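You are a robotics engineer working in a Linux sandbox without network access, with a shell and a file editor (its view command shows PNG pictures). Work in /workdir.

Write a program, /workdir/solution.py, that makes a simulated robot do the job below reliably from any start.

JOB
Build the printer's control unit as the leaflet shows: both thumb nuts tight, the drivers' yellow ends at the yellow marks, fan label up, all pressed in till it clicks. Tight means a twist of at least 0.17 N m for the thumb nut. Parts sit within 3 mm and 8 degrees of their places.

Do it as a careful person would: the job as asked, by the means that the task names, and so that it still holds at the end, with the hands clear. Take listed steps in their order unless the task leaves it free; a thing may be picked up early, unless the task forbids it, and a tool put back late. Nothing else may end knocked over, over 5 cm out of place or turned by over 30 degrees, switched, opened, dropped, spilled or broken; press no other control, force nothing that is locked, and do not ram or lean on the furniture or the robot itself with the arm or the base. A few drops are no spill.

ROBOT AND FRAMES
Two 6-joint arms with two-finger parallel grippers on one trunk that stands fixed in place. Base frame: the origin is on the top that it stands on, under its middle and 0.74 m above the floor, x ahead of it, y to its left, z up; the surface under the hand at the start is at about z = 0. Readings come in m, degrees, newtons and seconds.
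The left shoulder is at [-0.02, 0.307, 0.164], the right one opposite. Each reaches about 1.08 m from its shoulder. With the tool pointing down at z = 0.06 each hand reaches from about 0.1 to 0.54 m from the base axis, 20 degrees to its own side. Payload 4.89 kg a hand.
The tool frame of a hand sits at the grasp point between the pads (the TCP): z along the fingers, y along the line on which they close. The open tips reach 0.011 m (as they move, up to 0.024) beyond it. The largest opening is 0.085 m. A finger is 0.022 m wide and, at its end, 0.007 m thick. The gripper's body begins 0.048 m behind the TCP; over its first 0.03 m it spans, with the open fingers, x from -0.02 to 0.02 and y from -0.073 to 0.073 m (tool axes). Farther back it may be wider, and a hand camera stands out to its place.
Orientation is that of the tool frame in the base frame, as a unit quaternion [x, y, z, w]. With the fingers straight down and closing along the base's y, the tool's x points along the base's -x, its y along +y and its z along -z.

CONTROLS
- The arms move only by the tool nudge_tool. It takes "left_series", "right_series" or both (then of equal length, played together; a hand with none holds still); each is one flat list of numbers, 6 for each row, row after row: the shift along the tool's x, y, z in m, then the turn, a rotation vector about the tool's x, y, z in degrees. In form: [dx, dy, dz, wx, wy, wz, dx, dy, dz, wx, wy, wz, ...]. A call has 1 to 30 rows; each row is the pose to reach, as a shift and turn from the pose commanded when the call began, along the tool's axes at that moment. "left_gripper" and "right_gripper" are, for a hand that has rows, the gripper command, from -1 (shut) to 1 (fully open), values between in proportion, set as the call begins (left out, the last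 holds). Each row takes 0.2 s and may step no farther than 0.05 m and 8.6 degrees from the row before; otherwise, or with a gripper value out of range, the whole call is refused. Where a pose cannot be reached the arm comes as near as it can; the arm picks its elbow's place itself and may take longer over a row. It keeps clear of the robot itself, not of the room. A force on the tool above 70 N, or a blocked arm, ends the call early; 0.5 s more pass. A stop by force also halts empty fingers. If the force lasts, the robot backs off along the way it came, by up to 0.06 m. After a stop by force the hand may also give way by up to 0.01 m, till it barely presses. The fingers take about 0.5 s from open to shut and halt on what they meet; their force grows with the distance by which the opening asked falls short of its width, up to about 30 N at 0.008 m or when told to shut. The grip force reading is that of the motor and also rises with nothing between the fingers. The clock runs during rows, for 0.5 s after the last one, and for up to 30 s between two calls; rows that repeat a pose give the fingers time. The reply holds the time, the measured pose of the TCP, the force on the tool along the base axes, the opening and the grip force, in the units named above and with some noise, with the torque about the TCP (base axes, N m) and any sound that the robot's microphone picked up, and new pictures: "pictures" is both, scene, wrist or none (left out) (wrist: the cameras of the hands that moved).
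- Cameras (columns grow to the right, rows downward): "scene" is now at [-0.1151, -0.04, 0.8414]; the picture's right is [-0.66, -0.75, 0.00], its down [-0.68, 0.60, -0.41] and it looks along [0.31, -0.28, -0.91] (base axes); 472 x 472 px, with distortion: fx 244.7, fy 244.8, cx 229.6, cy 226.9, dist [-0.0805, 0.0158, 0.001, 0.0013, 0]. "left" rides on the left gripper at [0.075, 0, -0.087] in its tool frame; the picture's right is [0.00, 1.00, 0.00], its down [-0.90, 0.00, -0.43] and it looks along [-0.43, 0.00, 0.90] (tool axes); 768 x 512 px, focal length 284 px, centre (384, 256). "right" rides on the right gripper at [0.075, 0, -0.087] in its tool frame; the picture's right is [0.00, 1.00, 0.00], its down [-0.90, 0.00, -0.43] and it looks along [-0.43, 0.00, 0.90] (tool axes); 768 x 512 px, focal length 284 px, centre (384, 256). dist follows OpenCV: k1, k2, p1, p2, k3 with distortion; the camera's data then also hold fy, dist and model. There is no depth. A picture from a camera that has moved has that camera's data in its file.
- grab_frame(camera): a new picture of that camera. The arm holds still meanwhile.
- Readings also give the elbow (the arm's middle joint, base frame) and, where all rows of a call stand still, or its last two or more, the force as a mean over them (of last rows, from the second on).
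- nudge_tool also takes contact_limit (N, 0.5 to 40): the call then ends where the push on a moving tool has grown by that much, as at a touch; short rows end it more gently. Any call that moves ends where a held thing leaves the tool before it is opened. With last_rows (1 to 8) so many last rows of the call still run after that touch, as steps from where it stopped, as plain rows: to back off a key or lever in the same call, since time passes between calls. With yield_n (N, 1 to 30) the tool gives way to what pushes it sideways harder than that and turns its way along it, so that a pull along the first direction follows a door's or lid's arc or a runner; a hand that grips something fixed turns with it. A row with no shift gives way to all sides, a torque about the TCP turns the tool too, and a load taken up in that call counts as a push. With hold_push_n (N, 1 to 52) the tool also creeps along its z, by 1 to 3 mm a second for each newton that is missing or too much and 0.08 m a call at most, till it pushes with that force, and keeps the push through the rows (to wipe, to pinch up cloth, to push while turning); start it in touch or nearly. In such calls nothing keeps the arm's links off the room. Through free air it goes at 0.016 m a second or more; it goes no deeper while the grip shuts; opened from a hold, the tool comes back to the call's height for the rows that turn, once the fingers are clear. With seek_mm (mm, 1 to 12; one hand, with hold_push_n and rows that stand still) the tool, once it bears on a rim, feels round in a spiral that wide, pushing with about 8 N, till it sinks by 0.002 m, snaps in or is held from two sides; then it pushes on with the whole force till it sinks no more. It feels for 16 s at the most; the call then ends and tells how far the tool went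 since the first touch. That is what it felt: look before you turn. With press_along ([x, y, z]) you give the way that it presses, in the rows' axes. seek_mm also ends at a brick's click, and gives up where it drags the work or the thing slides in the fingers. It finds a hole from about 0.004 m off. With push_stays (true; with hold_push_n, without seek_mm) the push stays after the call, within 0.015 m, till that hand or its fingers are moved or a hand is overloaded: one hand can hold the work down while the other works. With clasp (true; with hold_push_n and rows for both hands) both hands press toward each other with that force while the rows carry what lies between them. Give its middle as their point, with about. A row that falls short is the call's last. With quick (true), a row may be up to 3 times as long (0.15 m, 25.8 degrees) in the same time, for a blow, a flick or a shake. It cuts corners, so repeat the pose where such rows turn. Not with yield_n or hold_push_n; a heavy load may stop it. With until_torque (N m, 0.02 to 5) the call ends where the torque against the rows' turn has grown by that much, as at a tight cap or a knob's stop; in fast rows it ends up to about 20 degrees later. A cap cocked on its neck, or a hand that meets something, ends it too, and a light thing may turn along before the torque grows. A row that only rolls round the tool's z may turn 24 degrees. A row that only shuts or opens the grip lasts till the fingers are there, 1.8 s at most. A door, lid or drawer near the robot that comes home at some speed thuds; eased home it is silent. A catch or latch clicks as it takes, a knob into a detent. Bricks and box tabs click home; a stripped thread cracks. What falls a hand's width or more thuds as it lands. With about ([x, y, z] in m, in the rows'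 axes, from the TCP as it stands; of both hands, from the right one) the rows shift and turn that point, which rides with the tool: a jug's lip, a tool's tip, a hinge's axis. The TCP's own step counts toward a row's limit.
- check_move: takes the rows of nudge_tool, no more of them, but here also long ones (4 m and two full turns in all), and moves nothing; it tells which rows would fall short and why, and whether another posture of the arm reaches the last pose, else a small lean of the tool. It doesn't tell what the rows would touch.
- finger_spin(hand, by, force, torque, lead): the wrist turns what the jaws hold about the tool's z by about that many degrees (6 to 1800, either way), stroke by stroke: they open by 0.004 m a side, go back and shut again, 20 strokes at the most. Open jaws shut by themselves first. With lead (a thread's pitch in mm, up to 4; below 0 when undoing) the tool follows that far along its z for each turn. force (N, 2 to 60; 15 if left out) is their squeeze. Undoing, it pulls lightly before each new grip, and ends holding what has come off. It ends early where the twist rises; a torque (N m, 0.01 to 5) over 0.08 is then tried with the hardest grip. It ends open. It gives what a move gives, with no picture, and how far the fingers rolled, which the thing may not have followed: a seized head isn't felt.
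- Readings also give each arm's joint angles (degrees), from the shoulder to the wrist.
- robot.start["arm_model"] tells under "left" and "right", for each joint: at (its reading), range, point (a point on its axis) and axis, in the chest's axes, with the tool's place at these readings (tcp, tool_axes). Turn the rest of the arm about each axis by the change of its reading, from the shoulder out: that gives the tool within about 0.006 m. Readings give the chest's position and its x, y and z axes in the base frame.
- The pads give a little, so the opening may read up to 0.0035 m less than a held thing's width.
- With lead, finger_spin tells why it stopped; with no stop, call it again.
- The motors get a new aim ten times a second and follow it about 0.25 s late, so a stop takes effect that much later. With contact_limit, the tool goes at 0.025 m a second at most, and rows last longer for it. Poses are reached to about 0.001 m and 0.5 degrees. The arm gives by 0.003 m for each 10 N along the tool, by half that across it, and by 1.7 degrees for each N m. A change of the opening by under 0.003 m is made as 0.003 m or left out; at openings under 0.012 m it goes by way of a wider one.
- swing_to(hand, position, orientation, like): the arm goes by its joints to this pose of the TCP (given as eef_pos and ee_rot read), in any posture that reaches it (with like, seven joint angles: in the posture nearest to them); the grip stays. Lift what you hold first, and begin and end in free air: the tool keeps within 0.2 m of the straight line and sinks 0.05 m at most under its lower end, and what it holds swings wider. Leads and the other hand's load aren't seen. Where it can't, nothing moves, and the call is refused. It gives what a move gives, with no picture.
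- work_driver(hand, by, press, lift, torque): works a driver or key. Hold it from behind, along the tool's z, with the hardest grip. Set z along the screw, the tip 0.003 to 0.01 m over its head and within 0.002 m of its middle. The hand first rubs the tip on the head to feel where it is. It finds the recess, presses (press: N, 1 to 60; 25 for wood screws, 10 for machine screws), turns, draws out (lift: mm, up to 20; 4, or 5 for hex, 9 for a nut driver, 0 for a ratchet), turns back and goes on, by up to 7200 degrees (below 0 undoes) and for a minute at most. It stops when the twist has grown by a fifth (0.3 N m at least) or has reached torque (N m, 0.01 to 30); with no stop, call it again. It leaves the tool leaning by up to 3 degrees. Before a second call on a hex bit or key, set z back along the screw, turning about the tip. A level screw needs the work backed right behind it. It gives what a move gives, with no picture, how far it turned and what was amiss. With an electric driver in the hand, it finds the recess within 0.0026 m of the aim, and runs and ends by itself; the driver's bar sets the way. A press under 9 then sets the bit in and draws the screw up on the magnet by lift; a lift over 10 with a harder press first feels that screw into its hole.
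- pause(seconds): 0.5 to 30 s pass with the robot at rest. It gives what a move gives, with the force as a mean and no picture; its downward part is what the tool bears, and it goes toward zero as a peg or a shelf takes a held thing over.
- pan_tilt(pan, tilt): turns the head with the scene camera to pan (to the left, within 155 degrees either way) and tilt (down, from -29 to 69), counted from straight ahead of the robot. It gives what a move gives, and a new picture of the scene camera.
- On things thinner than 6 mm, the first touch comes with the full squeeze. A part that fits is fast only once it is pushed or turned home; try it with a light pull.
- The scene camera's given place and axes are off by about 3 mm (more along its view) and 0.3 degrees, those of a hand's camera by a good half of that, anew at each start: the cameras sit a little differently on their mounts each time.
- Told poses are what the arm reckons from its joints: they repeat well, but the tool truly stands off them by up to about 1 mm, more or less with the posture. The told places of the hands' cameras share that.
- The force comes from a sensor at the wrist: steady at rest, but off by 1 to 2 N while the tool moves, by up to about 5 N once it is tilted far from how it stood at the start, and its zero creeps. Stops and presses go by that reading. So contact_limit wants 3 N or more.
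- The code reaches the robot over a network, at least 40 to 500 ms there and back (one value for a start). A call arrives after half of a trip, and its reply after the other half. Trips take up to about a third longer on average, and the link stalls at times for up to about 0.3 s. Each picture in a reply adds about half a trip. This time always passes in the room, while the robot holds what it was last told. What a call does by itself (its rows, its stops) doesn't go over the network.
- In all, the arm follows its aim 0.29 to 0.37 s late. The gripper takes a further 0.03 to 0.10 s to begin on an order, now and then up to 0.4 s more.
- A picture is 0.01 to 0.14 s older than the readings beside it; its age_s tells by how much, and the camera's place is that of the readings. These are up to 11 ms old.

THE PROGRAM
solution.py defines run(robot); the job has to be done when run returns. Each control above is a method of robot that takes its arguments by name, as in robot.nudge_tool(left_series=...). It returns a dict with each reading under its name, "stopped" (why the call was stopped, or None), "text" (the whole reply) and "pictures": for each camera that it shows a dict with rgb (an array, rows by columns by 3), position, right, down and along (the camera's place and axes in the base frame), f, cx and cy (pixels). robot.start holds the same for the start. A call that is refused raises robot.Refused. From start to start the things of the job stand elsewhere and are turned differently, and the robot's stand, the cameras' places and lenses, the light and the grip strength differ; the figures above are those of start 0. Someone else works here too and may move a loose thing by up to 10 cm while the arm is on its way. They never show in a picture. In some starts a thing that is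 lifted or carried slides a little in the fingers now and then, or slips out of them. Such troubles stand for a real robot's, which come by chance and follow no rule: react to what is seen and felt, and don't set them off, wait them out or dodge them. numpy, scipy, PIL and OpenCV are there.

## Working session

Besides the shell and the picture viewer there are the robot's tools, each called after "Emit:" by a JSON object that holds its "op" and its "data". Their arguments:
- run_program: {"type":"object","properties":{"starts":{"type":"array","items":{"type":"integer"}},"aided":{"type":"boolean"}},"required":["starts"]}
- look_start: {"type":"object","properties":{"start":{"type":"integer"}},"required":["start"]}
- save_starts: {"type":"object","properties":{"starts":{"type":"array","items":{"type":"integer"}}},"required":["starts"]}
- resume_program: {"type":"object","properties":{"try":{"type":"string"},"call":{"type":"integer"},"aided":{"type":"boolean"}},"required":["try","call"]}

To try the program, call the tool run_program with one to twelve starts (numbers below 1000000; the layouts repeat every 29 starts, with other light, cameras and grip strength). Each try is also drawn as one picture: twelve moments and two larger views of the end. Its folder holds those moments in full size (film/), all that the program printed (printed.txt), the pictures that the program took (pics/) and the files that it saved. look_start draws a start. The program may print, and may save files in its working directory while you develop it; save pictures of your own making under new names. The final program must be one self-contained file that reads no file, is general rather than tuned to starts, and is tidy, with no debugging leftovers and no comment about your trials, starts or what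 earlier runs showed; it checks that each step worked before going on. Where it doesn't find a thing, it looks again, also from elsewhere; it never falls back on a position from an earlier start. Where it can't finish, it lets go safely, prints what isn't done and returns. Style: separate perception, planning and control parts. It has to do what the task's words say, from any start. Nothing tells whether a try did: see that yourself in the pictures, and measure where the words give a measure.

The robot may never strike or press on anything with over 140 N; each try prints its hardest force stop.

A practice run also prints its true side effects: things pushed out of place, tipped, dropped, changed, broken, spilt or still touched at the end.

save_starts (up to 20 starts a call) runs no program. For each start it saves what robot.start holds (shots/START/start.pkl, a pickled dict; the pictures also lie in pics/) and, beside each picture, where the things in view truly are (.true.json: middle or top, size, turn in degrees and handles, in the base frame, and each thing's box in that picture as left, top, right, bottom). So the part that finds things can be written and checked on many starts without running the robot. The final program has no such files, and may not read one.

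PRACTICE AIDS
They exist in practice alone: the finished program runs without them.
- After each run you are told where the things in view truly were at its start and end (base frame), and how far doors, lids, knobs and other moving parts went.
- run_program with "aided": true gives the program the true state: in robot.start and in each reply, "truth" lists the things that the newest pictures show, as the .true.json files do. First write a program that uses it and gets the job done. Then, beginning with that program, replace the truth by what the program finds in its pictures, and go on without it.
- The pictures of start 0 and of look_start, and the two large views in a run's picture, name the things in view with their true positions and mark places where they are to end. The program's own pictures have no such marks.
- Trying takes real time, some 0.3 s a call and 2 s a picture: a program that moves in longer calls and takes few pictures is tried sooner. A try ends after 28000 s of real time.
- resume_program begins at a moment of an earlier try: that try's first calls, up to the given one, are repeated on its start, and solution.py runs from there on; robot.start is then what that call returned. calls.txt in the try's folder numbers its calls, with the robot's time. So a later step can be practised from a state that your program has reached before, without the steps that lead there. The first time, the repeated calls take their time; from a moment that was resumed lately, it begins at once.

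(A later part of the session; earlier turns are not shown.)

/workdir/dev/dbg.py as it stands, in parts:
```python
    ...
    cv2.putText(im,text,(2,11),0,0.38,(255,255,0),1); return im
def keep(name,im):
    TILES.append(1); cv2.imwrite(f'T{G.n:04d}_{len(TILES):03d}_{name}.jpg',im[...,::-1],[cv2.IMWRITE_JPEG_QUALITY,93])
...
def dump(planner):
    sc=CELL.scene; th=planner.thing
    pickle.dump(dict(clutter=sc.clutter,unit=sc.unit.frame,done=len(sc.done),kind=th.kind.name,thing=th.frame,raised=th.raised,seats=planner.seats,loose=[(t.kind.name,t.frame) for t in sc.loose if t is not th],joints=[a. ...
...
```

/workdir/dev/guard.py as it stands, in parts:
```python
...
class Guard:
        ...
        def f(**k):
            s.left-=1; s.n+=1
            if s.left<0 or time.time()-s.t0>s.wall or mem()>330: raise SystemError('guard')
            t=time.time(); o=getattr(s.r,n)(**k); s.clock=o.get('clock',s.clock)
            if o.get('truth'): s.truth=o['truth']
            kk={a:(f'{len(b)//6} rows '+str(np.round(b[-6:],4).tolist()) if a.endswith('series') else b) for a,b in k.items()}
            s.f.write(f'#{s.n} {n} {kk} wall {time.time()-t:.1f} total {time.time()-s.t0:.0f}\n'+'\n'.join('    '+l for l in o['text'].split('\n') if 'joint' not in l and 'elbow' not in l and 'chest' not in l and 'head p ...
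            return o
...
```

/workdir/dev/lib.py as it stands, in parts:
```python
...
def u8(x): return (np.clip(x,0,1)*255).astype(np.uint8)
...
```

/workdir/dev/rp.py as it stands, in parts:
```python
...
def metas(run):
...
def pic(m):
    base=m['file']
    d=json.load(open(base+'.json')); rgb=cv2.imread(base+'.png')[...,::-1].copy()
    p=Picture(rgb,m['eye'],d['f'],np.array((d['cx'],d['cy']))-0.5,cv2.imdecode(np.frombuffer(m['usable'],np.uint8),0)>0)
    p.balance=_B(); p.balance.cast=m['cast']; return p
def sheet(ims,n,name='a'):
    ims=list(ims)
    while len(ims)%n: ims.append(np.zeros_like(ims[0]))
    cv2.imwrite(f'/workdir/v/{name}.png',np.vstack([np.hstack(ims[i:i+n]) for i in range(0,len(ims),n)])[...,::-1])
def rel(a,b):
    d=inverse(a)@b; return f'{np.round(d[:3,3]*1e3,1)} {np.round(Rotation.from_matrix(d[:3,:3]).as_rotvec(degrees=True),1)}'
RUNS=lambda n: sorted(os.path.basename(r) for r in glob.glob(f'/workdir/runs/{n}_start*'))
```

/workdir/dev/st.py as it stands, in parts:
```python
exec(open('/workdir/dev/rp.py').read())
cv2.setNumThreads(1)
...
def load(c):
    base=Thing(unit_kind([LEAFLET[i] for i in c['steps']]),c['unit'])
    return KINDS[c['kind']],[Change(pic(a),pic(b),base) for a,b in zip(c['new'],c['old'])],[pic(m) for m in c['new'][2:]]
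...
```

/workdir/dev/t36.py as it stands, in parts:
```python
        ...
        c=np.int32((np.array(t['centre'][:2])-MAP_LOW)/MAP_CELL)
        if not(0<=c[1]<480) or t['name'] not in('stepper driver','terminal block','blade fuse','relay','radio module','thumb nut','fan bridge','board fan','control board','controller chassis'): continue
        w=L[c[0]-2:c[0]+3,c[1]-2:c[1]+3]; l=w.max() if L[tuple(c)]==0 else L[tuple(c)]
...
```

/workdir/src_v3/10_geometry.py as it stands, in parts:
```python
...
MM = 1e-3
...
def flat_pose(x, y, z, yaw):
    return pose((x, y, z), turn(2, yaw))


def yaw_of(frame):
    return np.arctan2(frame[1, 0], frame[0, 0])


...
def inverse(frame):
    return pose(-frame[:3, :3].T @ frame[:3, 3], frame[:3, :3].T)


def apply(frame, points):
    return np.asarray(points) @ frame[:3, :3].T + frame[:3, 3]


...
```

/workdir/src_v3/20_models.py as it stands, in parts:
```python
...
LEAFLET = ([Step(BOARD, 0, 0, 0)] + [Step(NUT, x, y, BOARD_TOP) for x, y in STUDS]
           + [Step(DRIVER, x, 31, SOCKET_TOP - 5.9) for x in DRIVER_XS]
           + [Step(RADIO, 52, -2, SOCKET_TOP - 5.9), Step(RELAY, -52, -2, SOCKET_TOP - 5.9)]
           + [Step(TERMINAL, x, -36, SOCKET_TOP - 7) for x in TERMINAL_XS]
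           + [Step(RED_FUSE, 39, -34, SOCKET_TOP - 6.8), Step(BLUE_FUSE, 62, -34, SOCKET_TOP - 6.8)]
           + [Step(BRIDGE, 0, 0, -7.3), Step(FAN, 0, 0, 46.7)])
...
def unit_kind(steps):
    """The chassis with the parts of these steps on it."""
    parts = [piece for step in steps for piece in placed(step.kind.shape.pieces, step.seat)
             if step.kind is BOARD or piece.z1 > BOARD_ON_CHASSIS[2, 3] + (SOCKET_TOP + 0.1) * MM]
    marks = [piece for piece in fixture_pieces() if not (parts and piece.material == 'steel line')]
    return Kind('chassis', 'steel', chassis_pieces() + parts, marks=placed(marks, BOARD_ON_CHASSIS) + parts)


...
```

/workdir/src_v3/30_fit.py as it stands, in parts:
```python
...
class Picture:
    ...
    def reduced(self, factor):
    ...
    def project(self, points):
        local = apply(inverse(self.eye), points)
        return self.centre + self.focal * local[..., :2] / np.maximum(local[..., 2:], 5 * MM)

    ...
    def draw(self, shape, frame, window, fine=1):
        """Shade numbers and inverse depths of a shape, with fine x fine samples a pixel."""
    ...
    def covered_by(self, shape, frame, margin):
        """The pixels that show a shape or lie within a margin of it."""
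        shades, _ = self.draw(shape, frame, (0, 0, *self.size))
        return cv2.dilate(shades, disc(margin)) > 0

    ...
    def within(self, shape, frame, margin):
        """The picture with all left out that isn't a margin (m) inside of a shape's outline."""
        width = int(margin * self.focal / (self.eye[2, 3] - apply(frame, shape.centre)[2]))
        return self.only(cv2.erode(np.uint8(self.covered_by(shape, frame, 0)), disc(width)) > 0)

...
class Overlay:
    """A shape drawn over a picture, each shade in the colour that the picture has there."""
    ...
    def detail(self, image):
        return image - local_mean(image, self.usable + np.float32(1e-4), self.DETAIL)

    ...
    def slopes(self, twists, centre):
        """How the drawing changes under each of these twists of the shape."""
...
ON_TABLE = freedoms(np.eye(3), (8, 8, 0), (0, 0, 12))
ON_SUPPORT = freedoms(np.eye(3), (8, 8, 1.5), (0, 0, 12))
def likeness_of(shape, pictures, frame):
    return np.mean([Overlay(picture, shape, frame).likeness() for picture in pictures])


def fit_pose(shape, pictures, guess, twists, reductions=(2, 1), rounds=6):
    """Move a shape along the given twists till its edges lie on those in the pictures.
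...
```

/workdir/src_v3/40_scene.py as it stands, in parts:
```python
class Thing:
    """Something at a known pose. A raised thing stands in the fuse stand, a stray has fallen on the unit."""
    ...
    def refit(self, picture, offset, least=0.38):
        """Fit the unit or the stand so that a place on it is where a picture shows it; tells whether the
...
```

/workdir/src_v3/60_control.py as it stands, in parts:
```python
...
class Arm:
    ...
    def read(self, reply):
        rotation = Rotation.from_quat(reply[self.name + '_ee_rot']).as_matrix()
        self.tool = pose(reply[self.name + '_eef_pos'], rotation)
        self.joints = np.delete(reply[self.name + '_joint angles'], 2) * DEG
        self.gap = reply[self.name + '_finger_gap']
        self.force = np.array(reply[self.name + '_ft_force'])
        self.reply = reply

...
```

```bash
cd /workdir; grep -v "refit\|inhand" runs/028_start240/log.txt | sed -n '/===== driver/,$p' | cut -c1-210 | head -70
```

```text
[76 528s] ===== driver wall 889 cpu 41 mem 178
[79 536s] examine driver L0.74 A0.60 B0.99 OK [ 0.4228 -0.3252  0.0073] [ 0.99  0.   -0.12] [0.1 1.2 1.2] [ 5.5 -0.  -0.7] [('stepper driver', [0.2, 0.2, -0.3], 97)]
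[79 536s] plan driver left table  lean 41 56 w 20.7 area 26 [ 0.4623 -0.114 ] 0.7s
[81 540s] see driver L0.56 A-0.01 B0.97 NO [ 0.4263 -0.3252  0.0073] [-0.99  0.   -0.12] [-0.1  1.9 -1. ] [  -0.   -10.5 -178.9] [('stepper driver', [-3.3, 0.2, -0.3], 97)]
[82 543s] examine driver L0.77 A0.55 B1.00 OK [ 0.423  -0.3252  0.0073] [ 0.99  0.   -0.12] [-0.   0.  -0.1] [-0.6  0.   0.1] [('stepper driver', [0.0, 0.2, -0.3], 97)]
[86 551s] picked 0.0205
[90 562s] let_go driver foot z -0.0 F [ 2.8 -5.1  1.7]
[92 565s] plan driver left final  lean 0 0 w 12.0 area 154 [ 0.3485 -0.0331] 0.1s
[95 571s] see driver L0.86 A0.19 B1.00 OK [ 0.4621 -0.1141  0.0118] [0. 0. 1.] [-0.1  0.3  0. ] [ 0.   0.  -0.6] [('stepper driver', [-0.1, 0.1, 0.3], 0)]
[99 578s] picked 0.0122
[104 592s] feed driver True short 0.0 calls 1 [0.5 0.1 1.4] [-0.1 -0.1 -0.2] tool [ 0.1  0.5 -0. ]
[107 596s] press [16, 26, 36, 44] calls 2 click True moved [-0.1  0.1 -1.1] gap 0.0122
[107 596s] let_go driver foot z 17.8 F [ 3.3 -1.3  0. ]
[109 599s] result True
[109 599s] ===== driver wall 983 cpu 50 mem 185
[112 608s] examine driver L0.78 A0.63 B0.99 OK [ 0.2981 -0.4718  0.0073] [ 0.99  0.   -0.12] [-0.   0.7 -0.3] [ 2.   0.  -0.2] [('stepper driver', [-0.1, 0.8, -0.3], 97)]
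[112 608s] plan driver right table  lean 41 56 w 20.7 area 26 [ 0.2858 -0.3623] 0.4s
[117 621s] see driver L0.85 A0.36 B0.99 OK [ 0.2983 -0.4718  0.0073] [ 0.99  0.   -0.12] [-0.  -0.1 -0. ] [ 0.3 -0.  -0. ] [('stepper driver', [-0.3, 0.8, -0.3], 97)]
[121 629s] picked 0.0205
[124 639s] let_go driver foot z 0.2 F [0.  1.9 2.8]
[126 642s] plan driver left final  lean 0 0 w 12.0 area 154 [ 0.3446 -0.0611] 0.2s
[129 652s] see driver L0.42 A-0.09 B0.96 NO [ 0.2824 -0.3617  0.0118] [0. 0. 1.] [-3.3 -1.1  0. ] [0.  0.  1.4] [('stepper driver', [1.6, -0.3, 0.3], 0)]
[130 654s] examine driver L0.71 A0.32 B1.00 OK [ 0.2843 -0.3629  0.0118] [0. 0. 1.] [-1.1 -1.3  0. ] [ 0.   0.  -1.1] [('stepper driver', [-0.3, 0.9, 0.3], 0)]
[134 662s] picked 0.0122
[138 673s] feed driver True short 0.0 calls 1 [ 0.2 -0.   1.6] [-0.2  0.1 -0.2] tool [-0.   0.2 -0. ]
[141 678s] press [16, 26, 36, 44] calls 2 click True moved [ 0.3  0.2 -1.3] gap 0.0122
[141 678s] let_go driver foot z 17.9 F [ 0.  -2.2  0.9]
[143 681s] result True
[143 681s] ===== driver wall 1081 cpu 59 mem 185
[146 690s] examine driver L0.54 A0.50 B0.99 OK [ 0.1658 -0.3116  0.0073] [ 0.99  0.   -0.12] [0.1 0.7 0.7] [-2.8  0.   0.3] [('stepper driver', [0.2, 0.6, -0.3], 97)]
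[146 690s] plan driver left table  lean 0 0 w 20.7 area 52 [ 0.1783 -0.1621] 1.2s
[148 700s] see driver L0.59 A0.28 B1.00 OK [ 0.1657 -0.3112  0.0073] [ 0.99  0.   -0.12] [-0.  -0.1 -0.3] [-1.8  0.   0.2] [('stepper driver', [0.3, 0.2, -0.3], 97)]
[152 708s] picked 0.0205
[155 715s] let_go driver foot z 0.2 F [ 0.  -0.7  0.9]
[157 718s] plan driver left table  lean 0 0 w 20.7 area 52 [ 0.1783 -0.1581] 90.5s
[161 755s] see driver L0.80 A0.55 B1.00 OK [ 0.1779 -0.1743  0.0073] [ 0.99 -0.   -0.12] [0.1 0.4 0.6] [-0.5  0.   0.1] [('stepper driver', [0.1, 0.3, -0.3], 97)]
[165 763s] picked 0.0208
[168 771s] let_go driver foot z -0.6 F [ 0.7 -1.   1. ]
[170 774s] plan driver left table  lean 0 0 w 20.7 area 52 [ 0.1783 -0.1581] 71.1s
[173 808s] see driver L0.77 A0.54 B1.00 OK [ 0.1782 -0.1702  0.0073] [ 0.99 -0.   -0.12] [0.1 0.4 0.4] [ 1.2  0.  -0.1] [('stepper driver', [-0.2, 0.2, -0.3], 97)]
[177 815s] picked 0.0205
[180 823s] let_go driver foot z -0.4 F [ 0.6 -0.6  0.3]
[182 826s] plan driver left table  lean 0 0 w 20.7 area 52 [ 0.1783 -0.1581] 56.5s
[185 859s] see driver L0.83 A0.52 B1.00 OK [ 0.1784 -0.171   0.0073] [ 0.99 -0.   -0.12] [0.2 0.1 1.3] [ 1.   0.  -0.1] [('stepper driver', [-0.4, 0.0, -0.3], 97)]
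[189 867s] picked 0.0205
[192 874s] let_go driver foot z 0.2 F [ 0.4 -1.1  0.7]
[194 877s] plan driver left table  lean 0 0 w 20.7 area 52 [ 0.1783 -0.1581] 55.6s
[197 910s] see driver L0.86 A0.55 B1.00 OK [ 0.178  -0.1698  0.0073] [ 0.99 -0.   -0.12] [0.  0.1 0.1] [-0.9  0.   0.1] [('stepper driver', [-0.0, -0.2, -0.3], 97)]
[201 917s] picked 0.0205
[204 924s] let_go driver foot z 0.2 F [ 0.7 -0.6  0.5]
[206 926s] plan driver left table  lean 0 0 w 20.7 area 52 [ 0.1783 -0.1581] 116.2s
[209 959s] see driver L0.83 A0.56 B1.00 OK [ 0.1775 -0.1708  0.0073] [ 0.99 -0.   -0.12] [0.1 0.9 1. ] [ 0.2  0.  -0. ] [('stepper driver', [0.5, 0.8, -0.3], 97)]
[213 968s] picked 0.0205
[216 975s] let_go driver foot z -0.3 F [ 0.5 -0.2  0.3]
[218 978s] plan driver left table  lean 0 0 w 20.7 area 52 [ 0.1783 -0.1581] 131.5s
[221 1011s] see driver L0.85 A0.56 B1.00 OK [ 0.1787 -0.1703  0.0073] [ 0.99 -0.   -0.12] [ 0.1 -0.3  0.6] [ 0.3 -0.  -0. ] [('stepper driver', [0.3, 0.3, -0.3], 97)]
[225 1018s] picked 0.0205
[228 1026s] let_go driver foot z -0.1 F [ 0.3 -1.   1. ]
[230 1029s] plan driver left table  lean 0 0 w 20.7 area 52 [ 0.1783 -0.1581] 118.5s
[233 1062s] see driver L0.82 A0.55 B1.00 OK [ 0.1779 -0.1711  0.0073] [ 0.99 -0.   -0.12] [0.2 0.5 1.4] [ 0.2 -0.  -0. ] [('stepper driver', [0.1, 0.1, -0.3], 97)]
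[237 1070s] picked 0.0205
[240 1077s] let_go driver foot z -0.4 F [ 0.4 -1.5  1. ]
[242 1080s] plan driver left table  lean 0 0 w 20.7 area 52 [ 0.1783 -0.1581] 80.1s
[245 1113s] see driver L0.73 A0.57 B1.00 OK [ 0.1784 -0.1701  0.0073] [ 0.99 -0.   -0.12] [0.  0.1 0.4] [ 0.4  0.  -0. ] [('stepper driver', [-0.4, 0.1, -0.3], 97)]
[249 1120s] picked 0.0205
[252 1128s] let_go driver foot z -0.2 F [ 0.5 -0.8  1.1]
[254 1130s] plan driver left table  lean 0 0 w 20.7 area 52 [ 0.1783 -0.1581] 66.7s
[257 1164s] see driver L0.82 A0.54 B1.00 OK [ 0.1788 -0.1702  0.0073] [ 0.99 -0.   -0.12] [ 0.1 -0.4  0.5] [ 0.4  0.  -0.1] [('stepper driver', [0.2, 0.2, -0.3], 97)]
[261 1171s] picked 0.0205
[264 1178s] let_go driver foot z -0.0 F [ 0.7 -1.   0.4]
```

```bash
cd /workdir; cat > dev/t132.py <<'EOF'
exec(open('/workdir/dev/rp.py').read())
cv2.setNumThreads(1)
exec(open('/workdir/dev/dbg.py').read().split('def keep')[0])
L={233:[344],234:[180,217,294,329],235:[190,228,280,421,457,547,582],237:[168],245:[83,403,506,541,595],249:[65]}
out=[]
for s,ns in L.items():
    M=metas(f'028_start{s}')
    for n in ns:
        m=[m for m in M if m['tag']=='refit' and m['n']==n][-1]; out.append(m)
pickle.dump(out,open('/tmp/refits.pkl','wb'))
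ims=[]
for m in out:
    p=pic(m); kind=unit_kind([LEAFLET[i] for i in m['steps']]); T=[t for t in m['truth'] if t['name']=='controller chassis']
    print(m['run'],m['n'],m['hand'],len(m['steps']),'eye',np.round(p.eye[:3,3],3),'usable px',np.sum(p.covered_by(kind.marks,m['before'],0)&p.usable),'err',T and np.round((apply(m['before'],unit_kind([]).shape.centre)-T[0]['centre'])*1e3,1))
    im=p.rgb.copy(); sh,_=p.draw(kind.marks,m['before'],(0,0,768,512)); e=(sh!=np.roll(sh,1,0))|(sh!=np.roll(sh,1,1)); im=u8((im/255.)**0.7*np.where(p.usable,1,0.5)[...,None]); im[e]=im[e]*0.5+np.array([127,0,127])
    im=cv2.resize(im,(480,320),interpolation=cv2.INTER_AREA); cv2.putText(im,f"{m['run'][-3:]} {m['n']}",(2,14),0,0.5,(255,255,0),1); ims.append(im)
sheet(ims[:16],4)
EOF
python dev/t132.py
```

```text
028_start233 344 left 8 eye [ 0.198 -0.065  0.179] usable px 40944 err [1.3 2.2 0. ]
028_start234 180 right 3 eye [ 0.424 -0.439  0.176] usable px 28554 err [ 2.1 -1.4  0. ]
028_start234 217 right 3 eye [ 0.422 -0.435  0.175] usable px 28547 err [0.6 0.3 0. ]
028_start234 294 right 4 eye [ 0.418 -0.465  0.177] usable px 26233 err [0.5 0.  0. ]
028_start234 329 right 4 eye [ 0.42  -0.464  0.178] usable px 25826 err [0.4 0.5 0. ]
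028_start235 190 left 2 eye [ 0.369 -0.085  0.176] usable px 57600 err [-0.9 -1.   0. ]
028_start235 228 left 2 eye [ 0.444 -0.168  0.176] usable px 25182 err [-2.1 -2.   0. ]
028_start235 280 left 2 eye [ 0.446 -0.167  0.176] usable px 25311 err [-1.5 -1.9  0. ]
028_start235 421 left 5 eye [ 0.437 -0.109  0.179] usable px 25033 err [-0.  -0.2  0. ]
028_start235 457 left 5 eye [ 0.439 -0.106  0.18 ] usable px 25093 err [2.2 1.2 0. ]
028_start235 547 left 7 eye [ 0.401 -0.136  0.178] usable px 40914 err [ 0.5 -0.1  0. ]
028_start235 582 left 7 eye [ 0.403 -0.129  0.179] usable px 40776 err [1.6 4.3 0. ]
028_start237 168 left 4 eye [ 0.38  -0.006  0.18 ] usable px 25483 err [1.  1.3 0. ]
028_start245 83 left 1 eye [0.283 0.039 0.179] usable px 60720 err [-0.6 -0.   0. ]
028_start245 403 left 2 eye [0.355 0.027 0.181] usable px 26533 err [-0.3  0.1  0. ]
028_start245 506 left 3 eye [ 0.359 -0.002  0.179] usable px 24165 err [0.9 0.  0. ]
028_start245 541 left 3 eye [ 0.359 -0.001  0.181] usable px 23658 err [-0.3  0.   0. ]
028_start245 595 left 4 eye [ 0.36  -0.032  0.182] usable px 23578 err [ 1.  -0.2  0. ]
028_start249 65 left 2 eye [ 0.376 -0.126  0.177] usable px 24739 err [0.9 0.7 0. ]
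```

View /workdir/v/a.png

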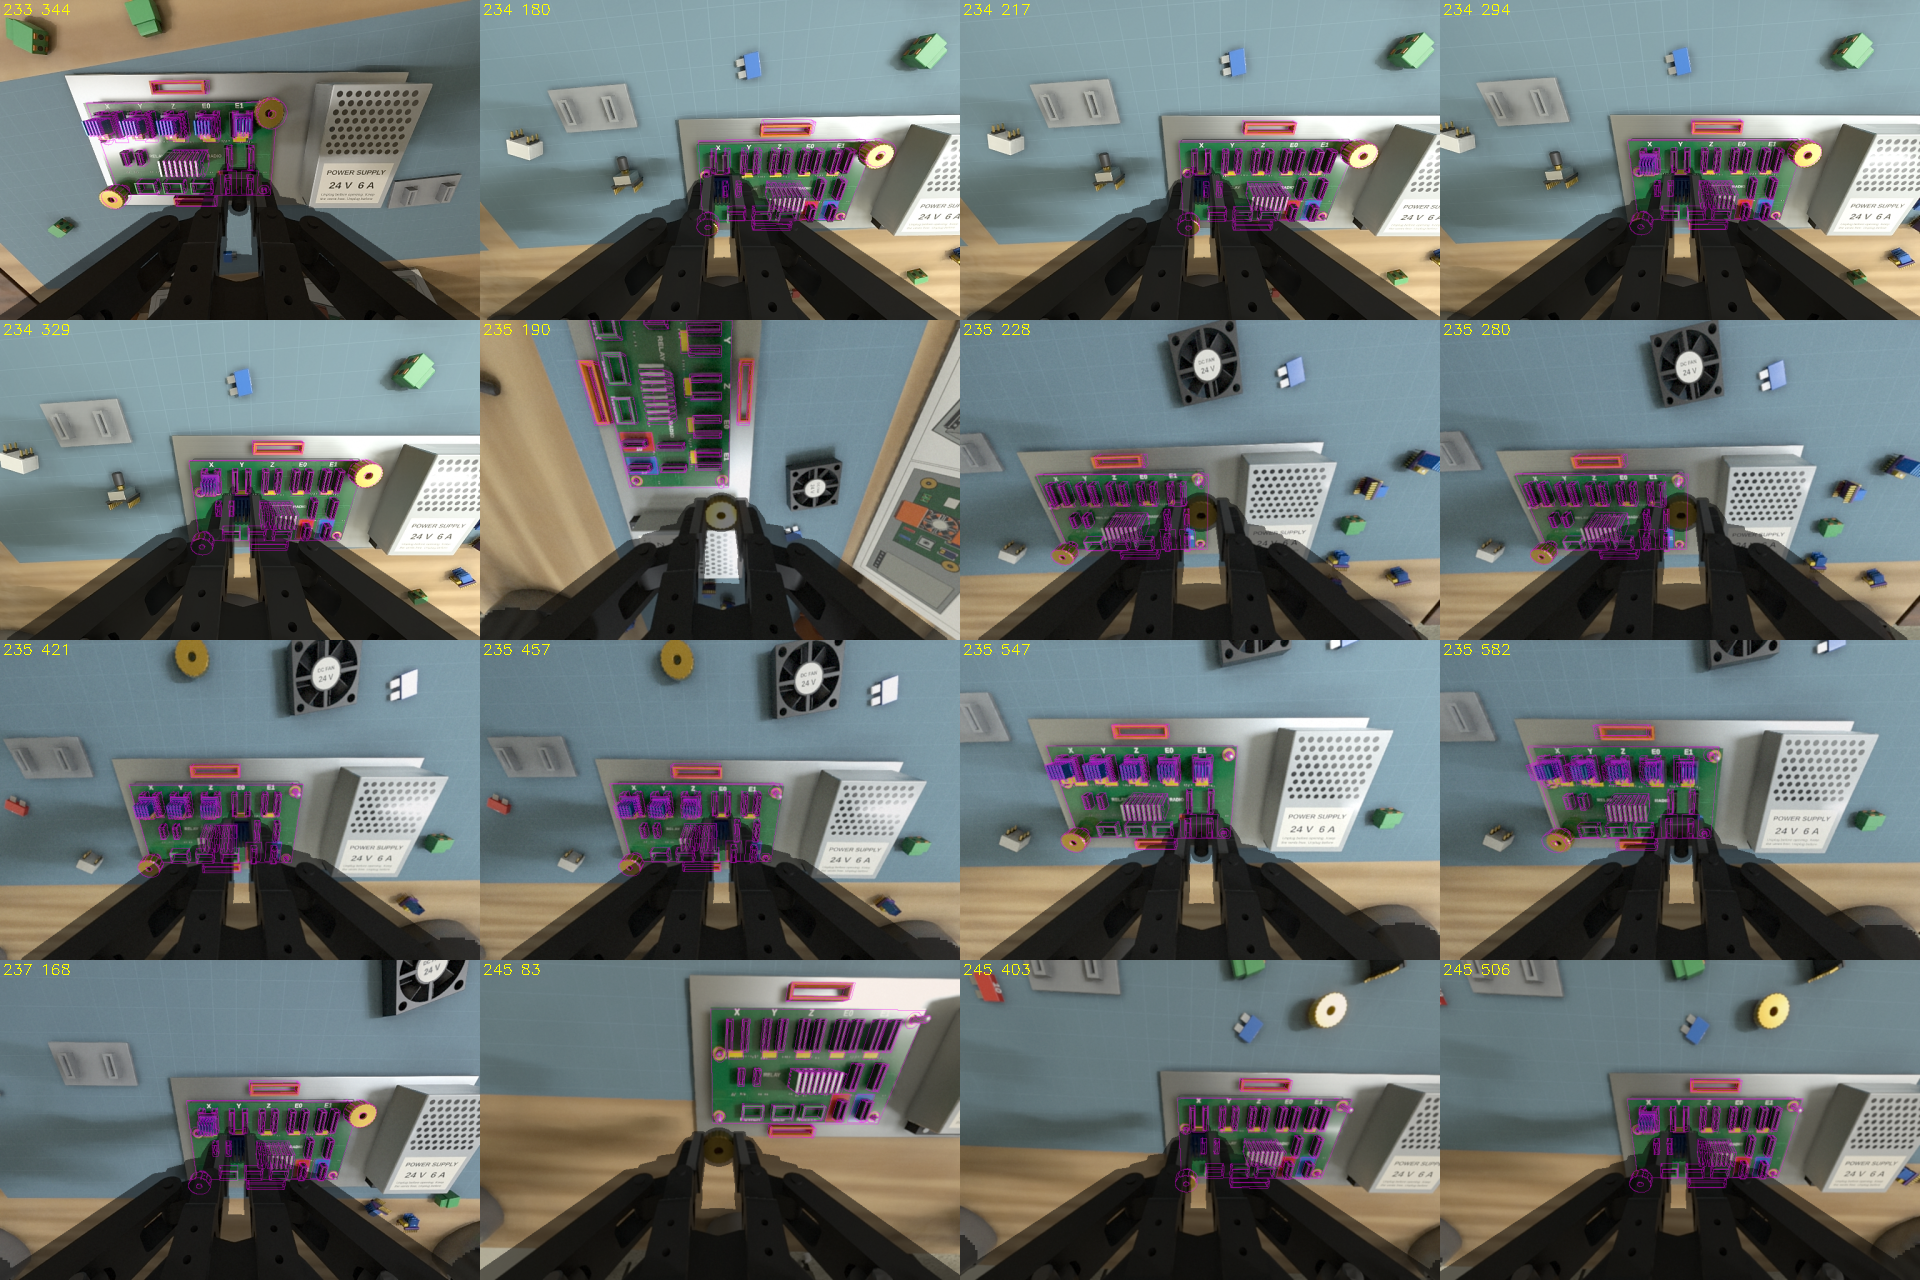

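```bash
cd /workdir; cat > dev/t133.py <<'EOF'
exec(open('/workdir/dev/rp.py').read())
cv2.setNumThreads(1)
out=pickle.load(open('/tmp/refits.pkl','rb'))
for m in out[:19:2]:
    p=pic(m); kind=unit_kind([LEAFLET[i] for i in m['steps']]); marks=kind.marks; off=m['offset']
    level=flat_pose(*m['before'][:2,3],0,yaw_of(m['before'])); frames=[level]; s=f"{m['run'][-3:]} {m['n']} "
    view=p.within(marks,level,1.5*MM); s+=f"start {likeness_of(marks,[view],level):.2f} {likeness_of(marks,[view.reduced(2)],level):.2f} px {view.usable.sum()}|"
    for tw,red,mar in ((ON_TABLE,2,4*MM),(ON_SUPPORT,1,1.5*MM)):
        view=p.within(marks,frames[-1],mar); f,l=fit_pose(marks,[view],frames[-1],tw,(red,),5); frames.append(f); s+=f" {l:.2f} {rel(level@off,f@off)} |"
    s+=str(np.round([[likeness_of(marks,[view.reduced(f)],fr) for f in (1,2)] for fr in frames[1:]],2).tolist())
    th=Thing(kind,m['before']); print(s,th.refit(p,off))
EOF
python dev/t133.py; diff <(sed -n '/def refit/,/return quality > least/p' src_v2/40_scene.py) <(sed -n '/def refit/,/return quality > least/p' src/40_scene.py)
```

```text
233 344 start 0.41 0.44 px 38866| 0.33 [1.5 0.8 0. ] [0.  0.  1.2] | 0.28 [1.6 0.8 0.1] [0.  0.  0.9] |[[0.27, 0.36], [0.28, 0.37]] False
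234 217 start 0.31 0.56 px 26851| 0.21 [-7.1  0.1  0. ] [0. 0. 0.] | 0.34 [-6.1  0.9  0.2] [ 0.  0. -0.] |[[0.07, 0.11], [0.35, 0.24]] False
234 329 start 0.45 0.67 px 24219| 0.11 [-6.3  0.5  0. ] [0.  0.  0.8] | 0.19 [-6.3  1.2  0.1] [ 0.   0.  -0.1] |[[0.14, 0.13], [0.19, 0.12]] False
235 228 start 0.38 0.50 px 23526| 0.29 [-0.8 -6.4  0. ] [0.  0.  0.1] | 0.24 [-1.7 -5.1 -0.2] [0.  0.  0.4] |[[0.21, 0.38], [0.25, 0.41]] False
235 421 start 0.52 0.62 px 23446| 0.32 [ 0.5 -5.   0. ] [0.  0.  0.1] | 0.25 [ 0.7 -4.   0. ] [0.  0.  0.1] |[[0.3, 0.43], [0.2, 0.36]] False
235 547 start 0.58 0.68 px 38837| 0.48 [ 1.  -2.8  0. ] [ 0.   0.  -0.5] | 0.16 [ 1.8 -4.6 -0.1] [ 0.   0.  -0.1] |[[0.17, 0.43], [0.18, 0.26]] False
237 168 start 0.36 0.61 px 23899| 0.45 [-0.9  2.9  0. ] [ 0.   0.  -0.6] | 0.29 [-0.3  2.2  0.5] [ 0.   0.  -0.9] |[[0.21, 0.4], [0.32, 0.55]] False
245 403 start 0.54 0.60 px 24972| 0.23 [6.1 1.4 0. ] [ 0.   0.  -0.7] | 0.31 [ 3.9  0.5 -0.1] [0.  0.  0.1] |[[0.21, 0.19], [0.31, 0.26]] False
245 541 start 0.56 0.63 px 22174| 0.23 [6.8 1.6 0. ] [ 0.   0.  -1.3] | 0.20 [ 7.2  1.2 -0. ] [ 0.   0.  -0.7] |[[0.15, 0.15], [0.19, 0.15]] False
249 65 start 0.41 0.61 px 23094| 0.50 [1.8 1.6 0. ] [ 0.   0.  -0.8] | 0.32 [ 1.8 -0.   0.2] [ 0.  0. -1.] |[[0.25, 0.44], [0.32, 0.53]] False
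5c5
<             frame = start
---
>             frames = [start]
7,8c7,10
<                 view = picture.within(marks, frame, margin) if 'pcb' in marks.materials else picture
<                 frame, likeness = fit_pose(marks, [view], frame, twists, (reduction,), 5)
---
>                 view = picture.within(marks, frames[-1], margin) if 'pcb' in marks.materials else picture
>                 frames.append(fit_pose(marks, [view], frames[-1], twists, (reduction,), 5)[0])
>             coarse, fine = ([likeness_of(marks, [view.reduced(f)], frame) for f in (1, 2)] for frame in frames[1:])
>             likeness, frame = (coarse[0], frames[1]) if sum(coarse) > sum(fine) + 0.05 else (fine[0], frames[2])
```

```bash
cd /workdir; diff src_v2/30_fit.py src/30_fit.py; diff src_v2/10_geometry.py src/10_geometry.py; diff src_v2/20_models.py src/20_models.py; grep -c "refit chassis False" runs/02[5-8]_start*/log.txt | tr '\n' ' '; cat > dev/t134.py <<'EOF'
exec(open('/workdir/dev/rp.py').read())
cv2.setNumThreads(1)
out=pickle.load(open('/tmp/refits.pkl','rb')); ims=[]
for m in [out[4],out[8],out[14]]:
    p=pic(m); kind=unit_kind([LEAFLET[i] for i in m['steps']]); marks=kind.marks; off=m['offset']
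    level=flat_pose(*m['before'][:2,3],0,yaw_of(m['before'])); view=p.within(marks,level,4*MM)
    for r in (1,2,3,5):
        f,l=fit_pose(marks,[view],level,ON_TABLE,(2,),r); print(m['n'],r,round(l,2),rel(level@off,f@off))
    o=Overlay(view.reduced(2),marks,level); print(o.active.sum(),np.abs(o.residual).max(),np.abs(o.slopes(ON_TABLE,apply(level,marks.centre))).max(0),o.ground.min(),o.ground.max(),o.painted.max())
    ims+=[cv2.resize(u8(x),(600,400),interpolation=cv2.INTER_NEAREST) for x in (o.seen*o.usable[...,None],o.painted,0.5+2*o.detail(o.seen-o.painted)*o.active[...,None])]
sheet(ims,3)
EOF
python dev/t134.py
```

```text
0a1
> import contextlib
190a191
>         self.viewing_distance = 0.14 + 0.55 * self.shape.radius
373c374,375
<         if not -0.93 < cosine < 0.95 or not 15 * DEG < bend < 165 * DEG:
---
>         elbow = np.arccos(np.clip(cosine, -1, 1))
>         if abs(elbow - 88 * DEG) > 72 * DEG - margin / 2 or abs(bend - 90 * DEG) > 77 * DEG - margin / 2:
375d376
<         elbow = np.arccos(cosine)
runs/025_start174/log.txt:0 runs/025_start178/log.txt:0 runs/025_start183/log.txt:0 runs/025_start184/log.txt:0 runs/025_start186/log.txt:0 runs/025_start189/log.txt:0 runs/025_start193/log.txt:0 runs/025_start196/log.txt:0 runs/025_start199/log.txt:0 runs/025_start201/log.txt:0 runs/026_start183/log.txt:0 runs/026_start196/log.txt:0 runs/027_start203/log.txt:0 runs/027_start204/log.txt:0 runs/027_start205/log.txt:0 runs/027_start206/log.txt:0 runs/027_start207/log.txt:1 runs/027_start208/log.txt:0 runs/027_start209/log.txt:0 runs/027_start210/log.txt:0 runs/027_start211/log.txt:0 runs/027_start212/log.txt:0 runs/027_start213/log.txt:0 runs/027_start214/log.txt:0 runs/028_start233/log.txt:2 runs/028_start234/log.txt:4 runs/028_start235/log.txt:8 runs/028_start237/log.txt:1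 runs/028_start238/log.txt:0 runs/028_start239/log.txt:1 runs/028_start240/log.txt:0 runs/028_start243/log.txt:0 runs/028_start245/log.txt:6 runs/028_start246/log.txt:0 runs/028_start248/log.txt:0 runs/028_start249/log.txt:1 329 1 0.68 [-1.1  0.2  0. ] [0.  0.  0.1]
329 2 0.53 [-2.7  0.3  0. ] [0.  0.  0.2]
329 3 0.3 [-4.7  0.1  0. ] [0.  0.  0.6]
329 5 0.11 [-6.3  0.5  0. ] [0.  0.  0.8]
4923 0.5185608 [2.266 1.011 2.479] 0.0 0.9998127 0.9998127
421 1 0.66 [-0.  -0.9  0. ] [0.  0.  0.2]
421 2 0.56 [ 0.2 -3.2  0. ] [0.  0.  0.2]
421 3 0.26 [ 0.5 -5.1  0. ] [0.  0.  0.2]
421 5 0.32 [ 0.5 -5.   0. ] [0.  0.  0.1]
4755 0.37114552 [0.375 1.273 1.991] 0.0 0.59522367 0.7313433
403 1 0.62 [2.3 0.9 0. ] [ 0.   0.  -0.1]
403 2 0.44 [3.3 1.1 0. ] [ 0.   0.  -0.5]
403 3 0.32 [4.6 1.4 0. ] [ 0.   0.  -0.7]
403 5 0.23 [6.1 1.4 0. ] [ 0.   0.  -0.7]
5236 0.33762807 [2.387 1.285 2.376] 0.0 0.6821001 0.6821001
```

View /workdir/v/a.png

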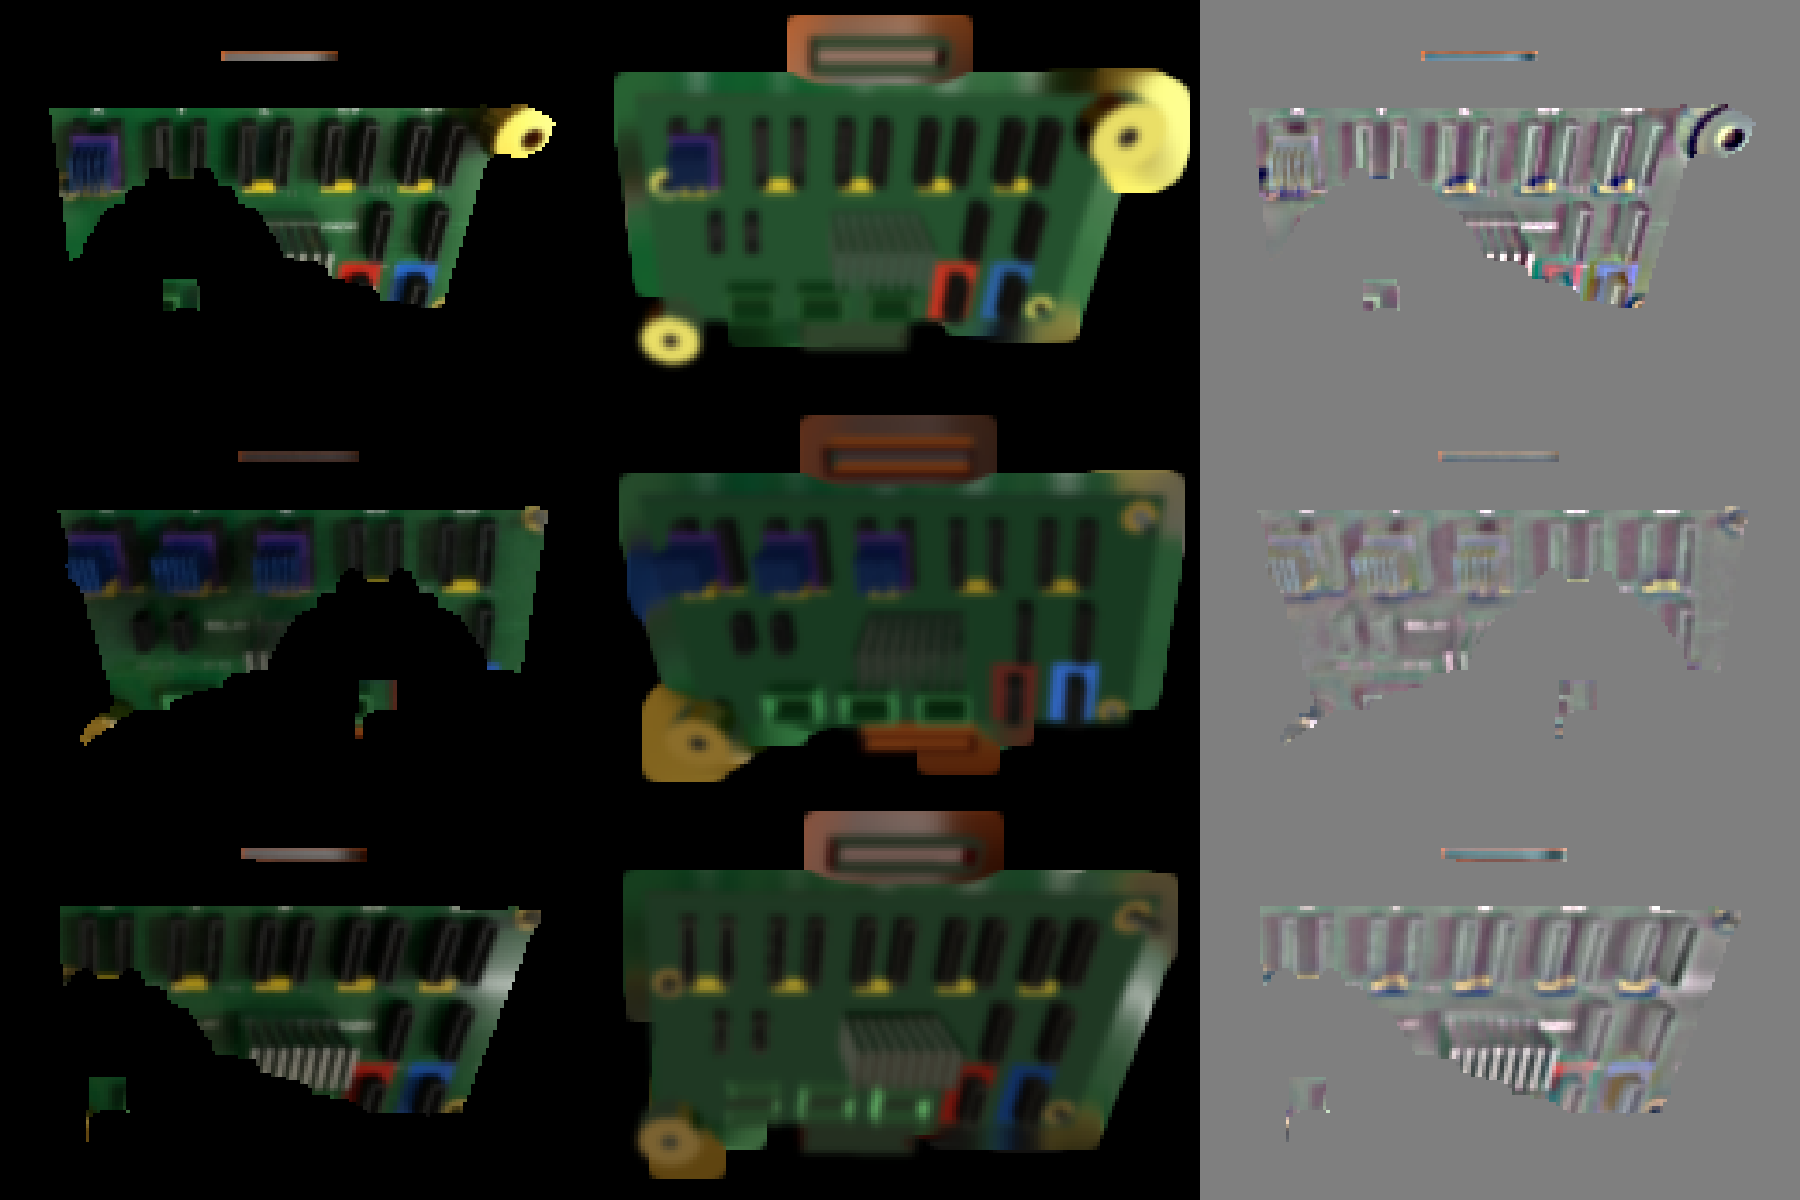

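```bash
cd /workdir; cat > dev/t135.py <<'EOF'
exec(open('/workdir/dev/rp.py').read())
import multiprocessing as mp
cv2.setNumThreads(1)
out=pickle.load(open('/tmp/refits.pkl','rb'))
def one(m):
    p=pic(m); kind=unit_kind([LEAFLET[i] for i in m['steps']]); marks=kind.marks; off=m['offset']
    level=flat_pose(*m['before'][:2,3],0,yaw_of(m['before'])); s=f"{m['run'][-3:]} {m['n']:3d}"
    for k in (2.5,10,100):
        Overlay.weights=lambda self,k=k: np.repeat(k/2.5/(max(k*np.mean(np.sum(self.residual**2,1)),1e-5)+np.sum(self.residual**2,1)),3)
        f=level
        for tw,red,mar in ((ON_TABLE,2,4*MM),(ON_SUPPORT,1,1.5*MM)):
            view=p.within(marks,f,mar); f,l=fit_pose(marks,[view],f,tw,(red,),5); s+=f" {l:.2f} {np.round((inverse(level@off)@f@off)[:2,3]*1e3,1)}"
        s+=' |'
    return s
with mp.Pool(2) as P: print('\n'.join(P.map(one,out)))
EOF
time python dev/t135.py; for s in 025_start174 025_start186 028_start234 028_start235 028_start245 028_start248; do echo $s $(grep "refit chassis True" runs/$s/log.txt | awk '{s+=$6;n++} END{print s/n,n}') $(grep -c " feel " runs/$s/log.txt); done
```

```text
233 344 0.33 [1.5 0.8] 0.28 [1.6 0.8] | 0.32 [1.7 1. ] 0.16 [1.6 0.5] | 0.32 [1.7 1. ] 0.19 [ 2.  -0.1] |
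234 180 0.19 [-7.3 -0.4] 0.31 [-7.5 -0.1] | 0.21 [-7.7  0.1] 0.33 [-7.4 -0.2] | 0.20 [-8.   0.6] 0.34 [-7.5 -0.1] |
234 217 0.21 [-7.1  0.1] 0.34 [-6.1  0.9] | 0.17 [-7.6  0.1] 0.21 [-10.7   1.5] | 0.11 [-7.8  0.7] 0.23 [-9.9  1.3] |
234 294 0.11 [-6.4  1. ] 0.22 [-6.8  1.1] | 0.10 [-6.5  1.5] 0.23 [-6.8  1.6] | 0.11 [-6.1  2.3] 0.20 [-6.4  2.5] |
234 329 0.11 [-6.3  0.5] 0.19 [-6.3  1.2] | 0.09 [-6.4  0.8] 0.19 [-6.3  2. ] | 0.09 [-5.7  1.6] 0.22 [-6.2  2.1] |
235 190 0.55 [ 0.6 -0.1] 0.36 [1.1 1.5] | 0.50 [ 1.8 -0.4] 0.32 [1.2 1.6] | 0.39 [ 2.9 -2. ] 0.24 [ 2.2 -0.1] |
235 228 0.29 [-0.8 -6.4] 0.24 [-1.7 -5.1] | 0.29 [-0.9 -6.4] 0.24 [-1.7 -4.9] | 0.30 [-0.9 -4.8] 0.27 [-1.8 -4.3] |
235 280 0.31 [-0.7 -7.4] 0.26 [-1.4 -6.3] | 0.30 [-0.8 -7.4] 0.26 [-1.2 -6.1] | 0.30 [-0.6 -7.9] 0.22 [-0.5 -6.1] |
235 421 0.32 [ 0.5 -5. ] 0.25 [ 0.7 -4. ] | 0.30 [ 0.6 -4.6] 0.32 [ 0.5 -2.1] | 0.26 [ 0.5 -4. ] 0.43 [ 0.  -0.3] |
235 457 0.37 [1.2 6.9] 0.12 [1.4 8.3] | 0.32 [2.  8.5] 0.09 [1.7 8.8] | 0.26 [1.5 8.3] 0.10 [1.5 9.5] |
235 547 0.48 [ 1.  -2.8] 0.16 [ 1.8 -4.6] | 0.41 [ 1.5 -3.7] 0.20 [ 2.  -6.9] | 0.30 [ 1.7 -5.1] 0.15 [ 2.2 -7.4] |
235 582 0.33 [ 0.5 -2.6] 0.25 [-0.4 -3. ] | 0.35 [ 1.1 -2.5] 0.44 [ 1.9 -2. ] | 0.36 [ 2.  -1.4] 0.46 [ 1.9 -1.8] |
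237 168 0.45 [-0.9  2.9] 0.29 [-0.3  2.2] | 0.48 [-0.6  3.7] 0.34 [-0.   3.4] | 0.50 [-0.3  4.3] 0.33 [0.  3.8] |
245  83 0.35 [5.2 2.1] 0.49 [6.3 1.7] | 0.25 [6.1 1. ] 0.49 [6.6 1.4] | 0.33 [7.7 2.3] 0.45 [7.7 4.2] |
245 403 0.23 [6.1 1.4] 0.31 [3.9 0.5] | 0.23 [6.2 0.7] 0.36 [6.4 0.3] | 0.23 [5.8 0.6] 0.30 [3.6 0.3] |
245 506 0.26 [5.4 1. ] 0.17 [ 6.2 -0. ] | 0.21 [6.4 1.1] 0.17 [7.7 0.1] | 0.18 [7.6 1.5] 0.10 [7.4 1.9] |
245 541 0.23 [6.8 1.6] 0.20 [7.2 1.2] | 0.19 [7.4 1.2] 0.16 [8.2 1.3] | 0.16 [7.7 1.1] 0.15 [8.5 1.2] |
245 595 0.57 [ 1.2 -1.1] 0.38 [ 2.1 -0.7] | 0.51 [ 2.3 -1.1] 0.31 [ 3.  -0.5] | 0.43 [ 3.9 -1. ] 0.21 [ 6.  -0.4] |
249  65 0.50 [1.8 1.6] 0.32 [ 1.8 -0. ] | 0.49 [1.7 1.6] 0.34 [1.8 0.3] | 0.49 [1.8 1.7] 0.35 [2.2 0.7] |
025_start174 0.610541 37 4
025_start186 0.643333 36 9
028_start234 0.63814 43 7
028_start235 0.535217 23 2
028_start245 0.626389 36 7
028_start248 0.667714 35 6
real	0m16.451s
user	0m31.777s
sys	0m0.368s
```

```bash
cd /workdir; cat > dev/t136.py <<'EOF'
exec(open('/workdir/dev/rp.py').read())
import multiprocessing as mp
cv2.setNumThreads(1)
def one(run):
    M=[m for m in metas(run) if m['tag']=='refit' and m['kind']=='chassis' and 3<=len(m['steps'])<=6 and m['eye'][2,3]<0.19]; m=M[0]
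    p=pic(m); kind=unit_kind([LEAFLET[i] for i in m['steps']]); c=apply(m['before'],kind.marks.centre); u,v=p.project(c).astype(int)
    im=cv2.warpAffine(u8((p.rgb/255.)**0.7),np.array([[1.2,0,200-1.2*u],[0,1.2,150-1.2*v]]),(400,200)); cv2.putText(im,run,(2,14),0,0.5,(255,255,0),1); return im
with mp.Pool(2) as P: sheet(P.map(one,[r for r in RUNS('025')+RUNS('028') if r[-3:] not in('201',)][:20]),4)
EOF
time python dev/t136.py
```

```text
real	0m1.630s
user	0m2.175s
sys	0m0.267s
```

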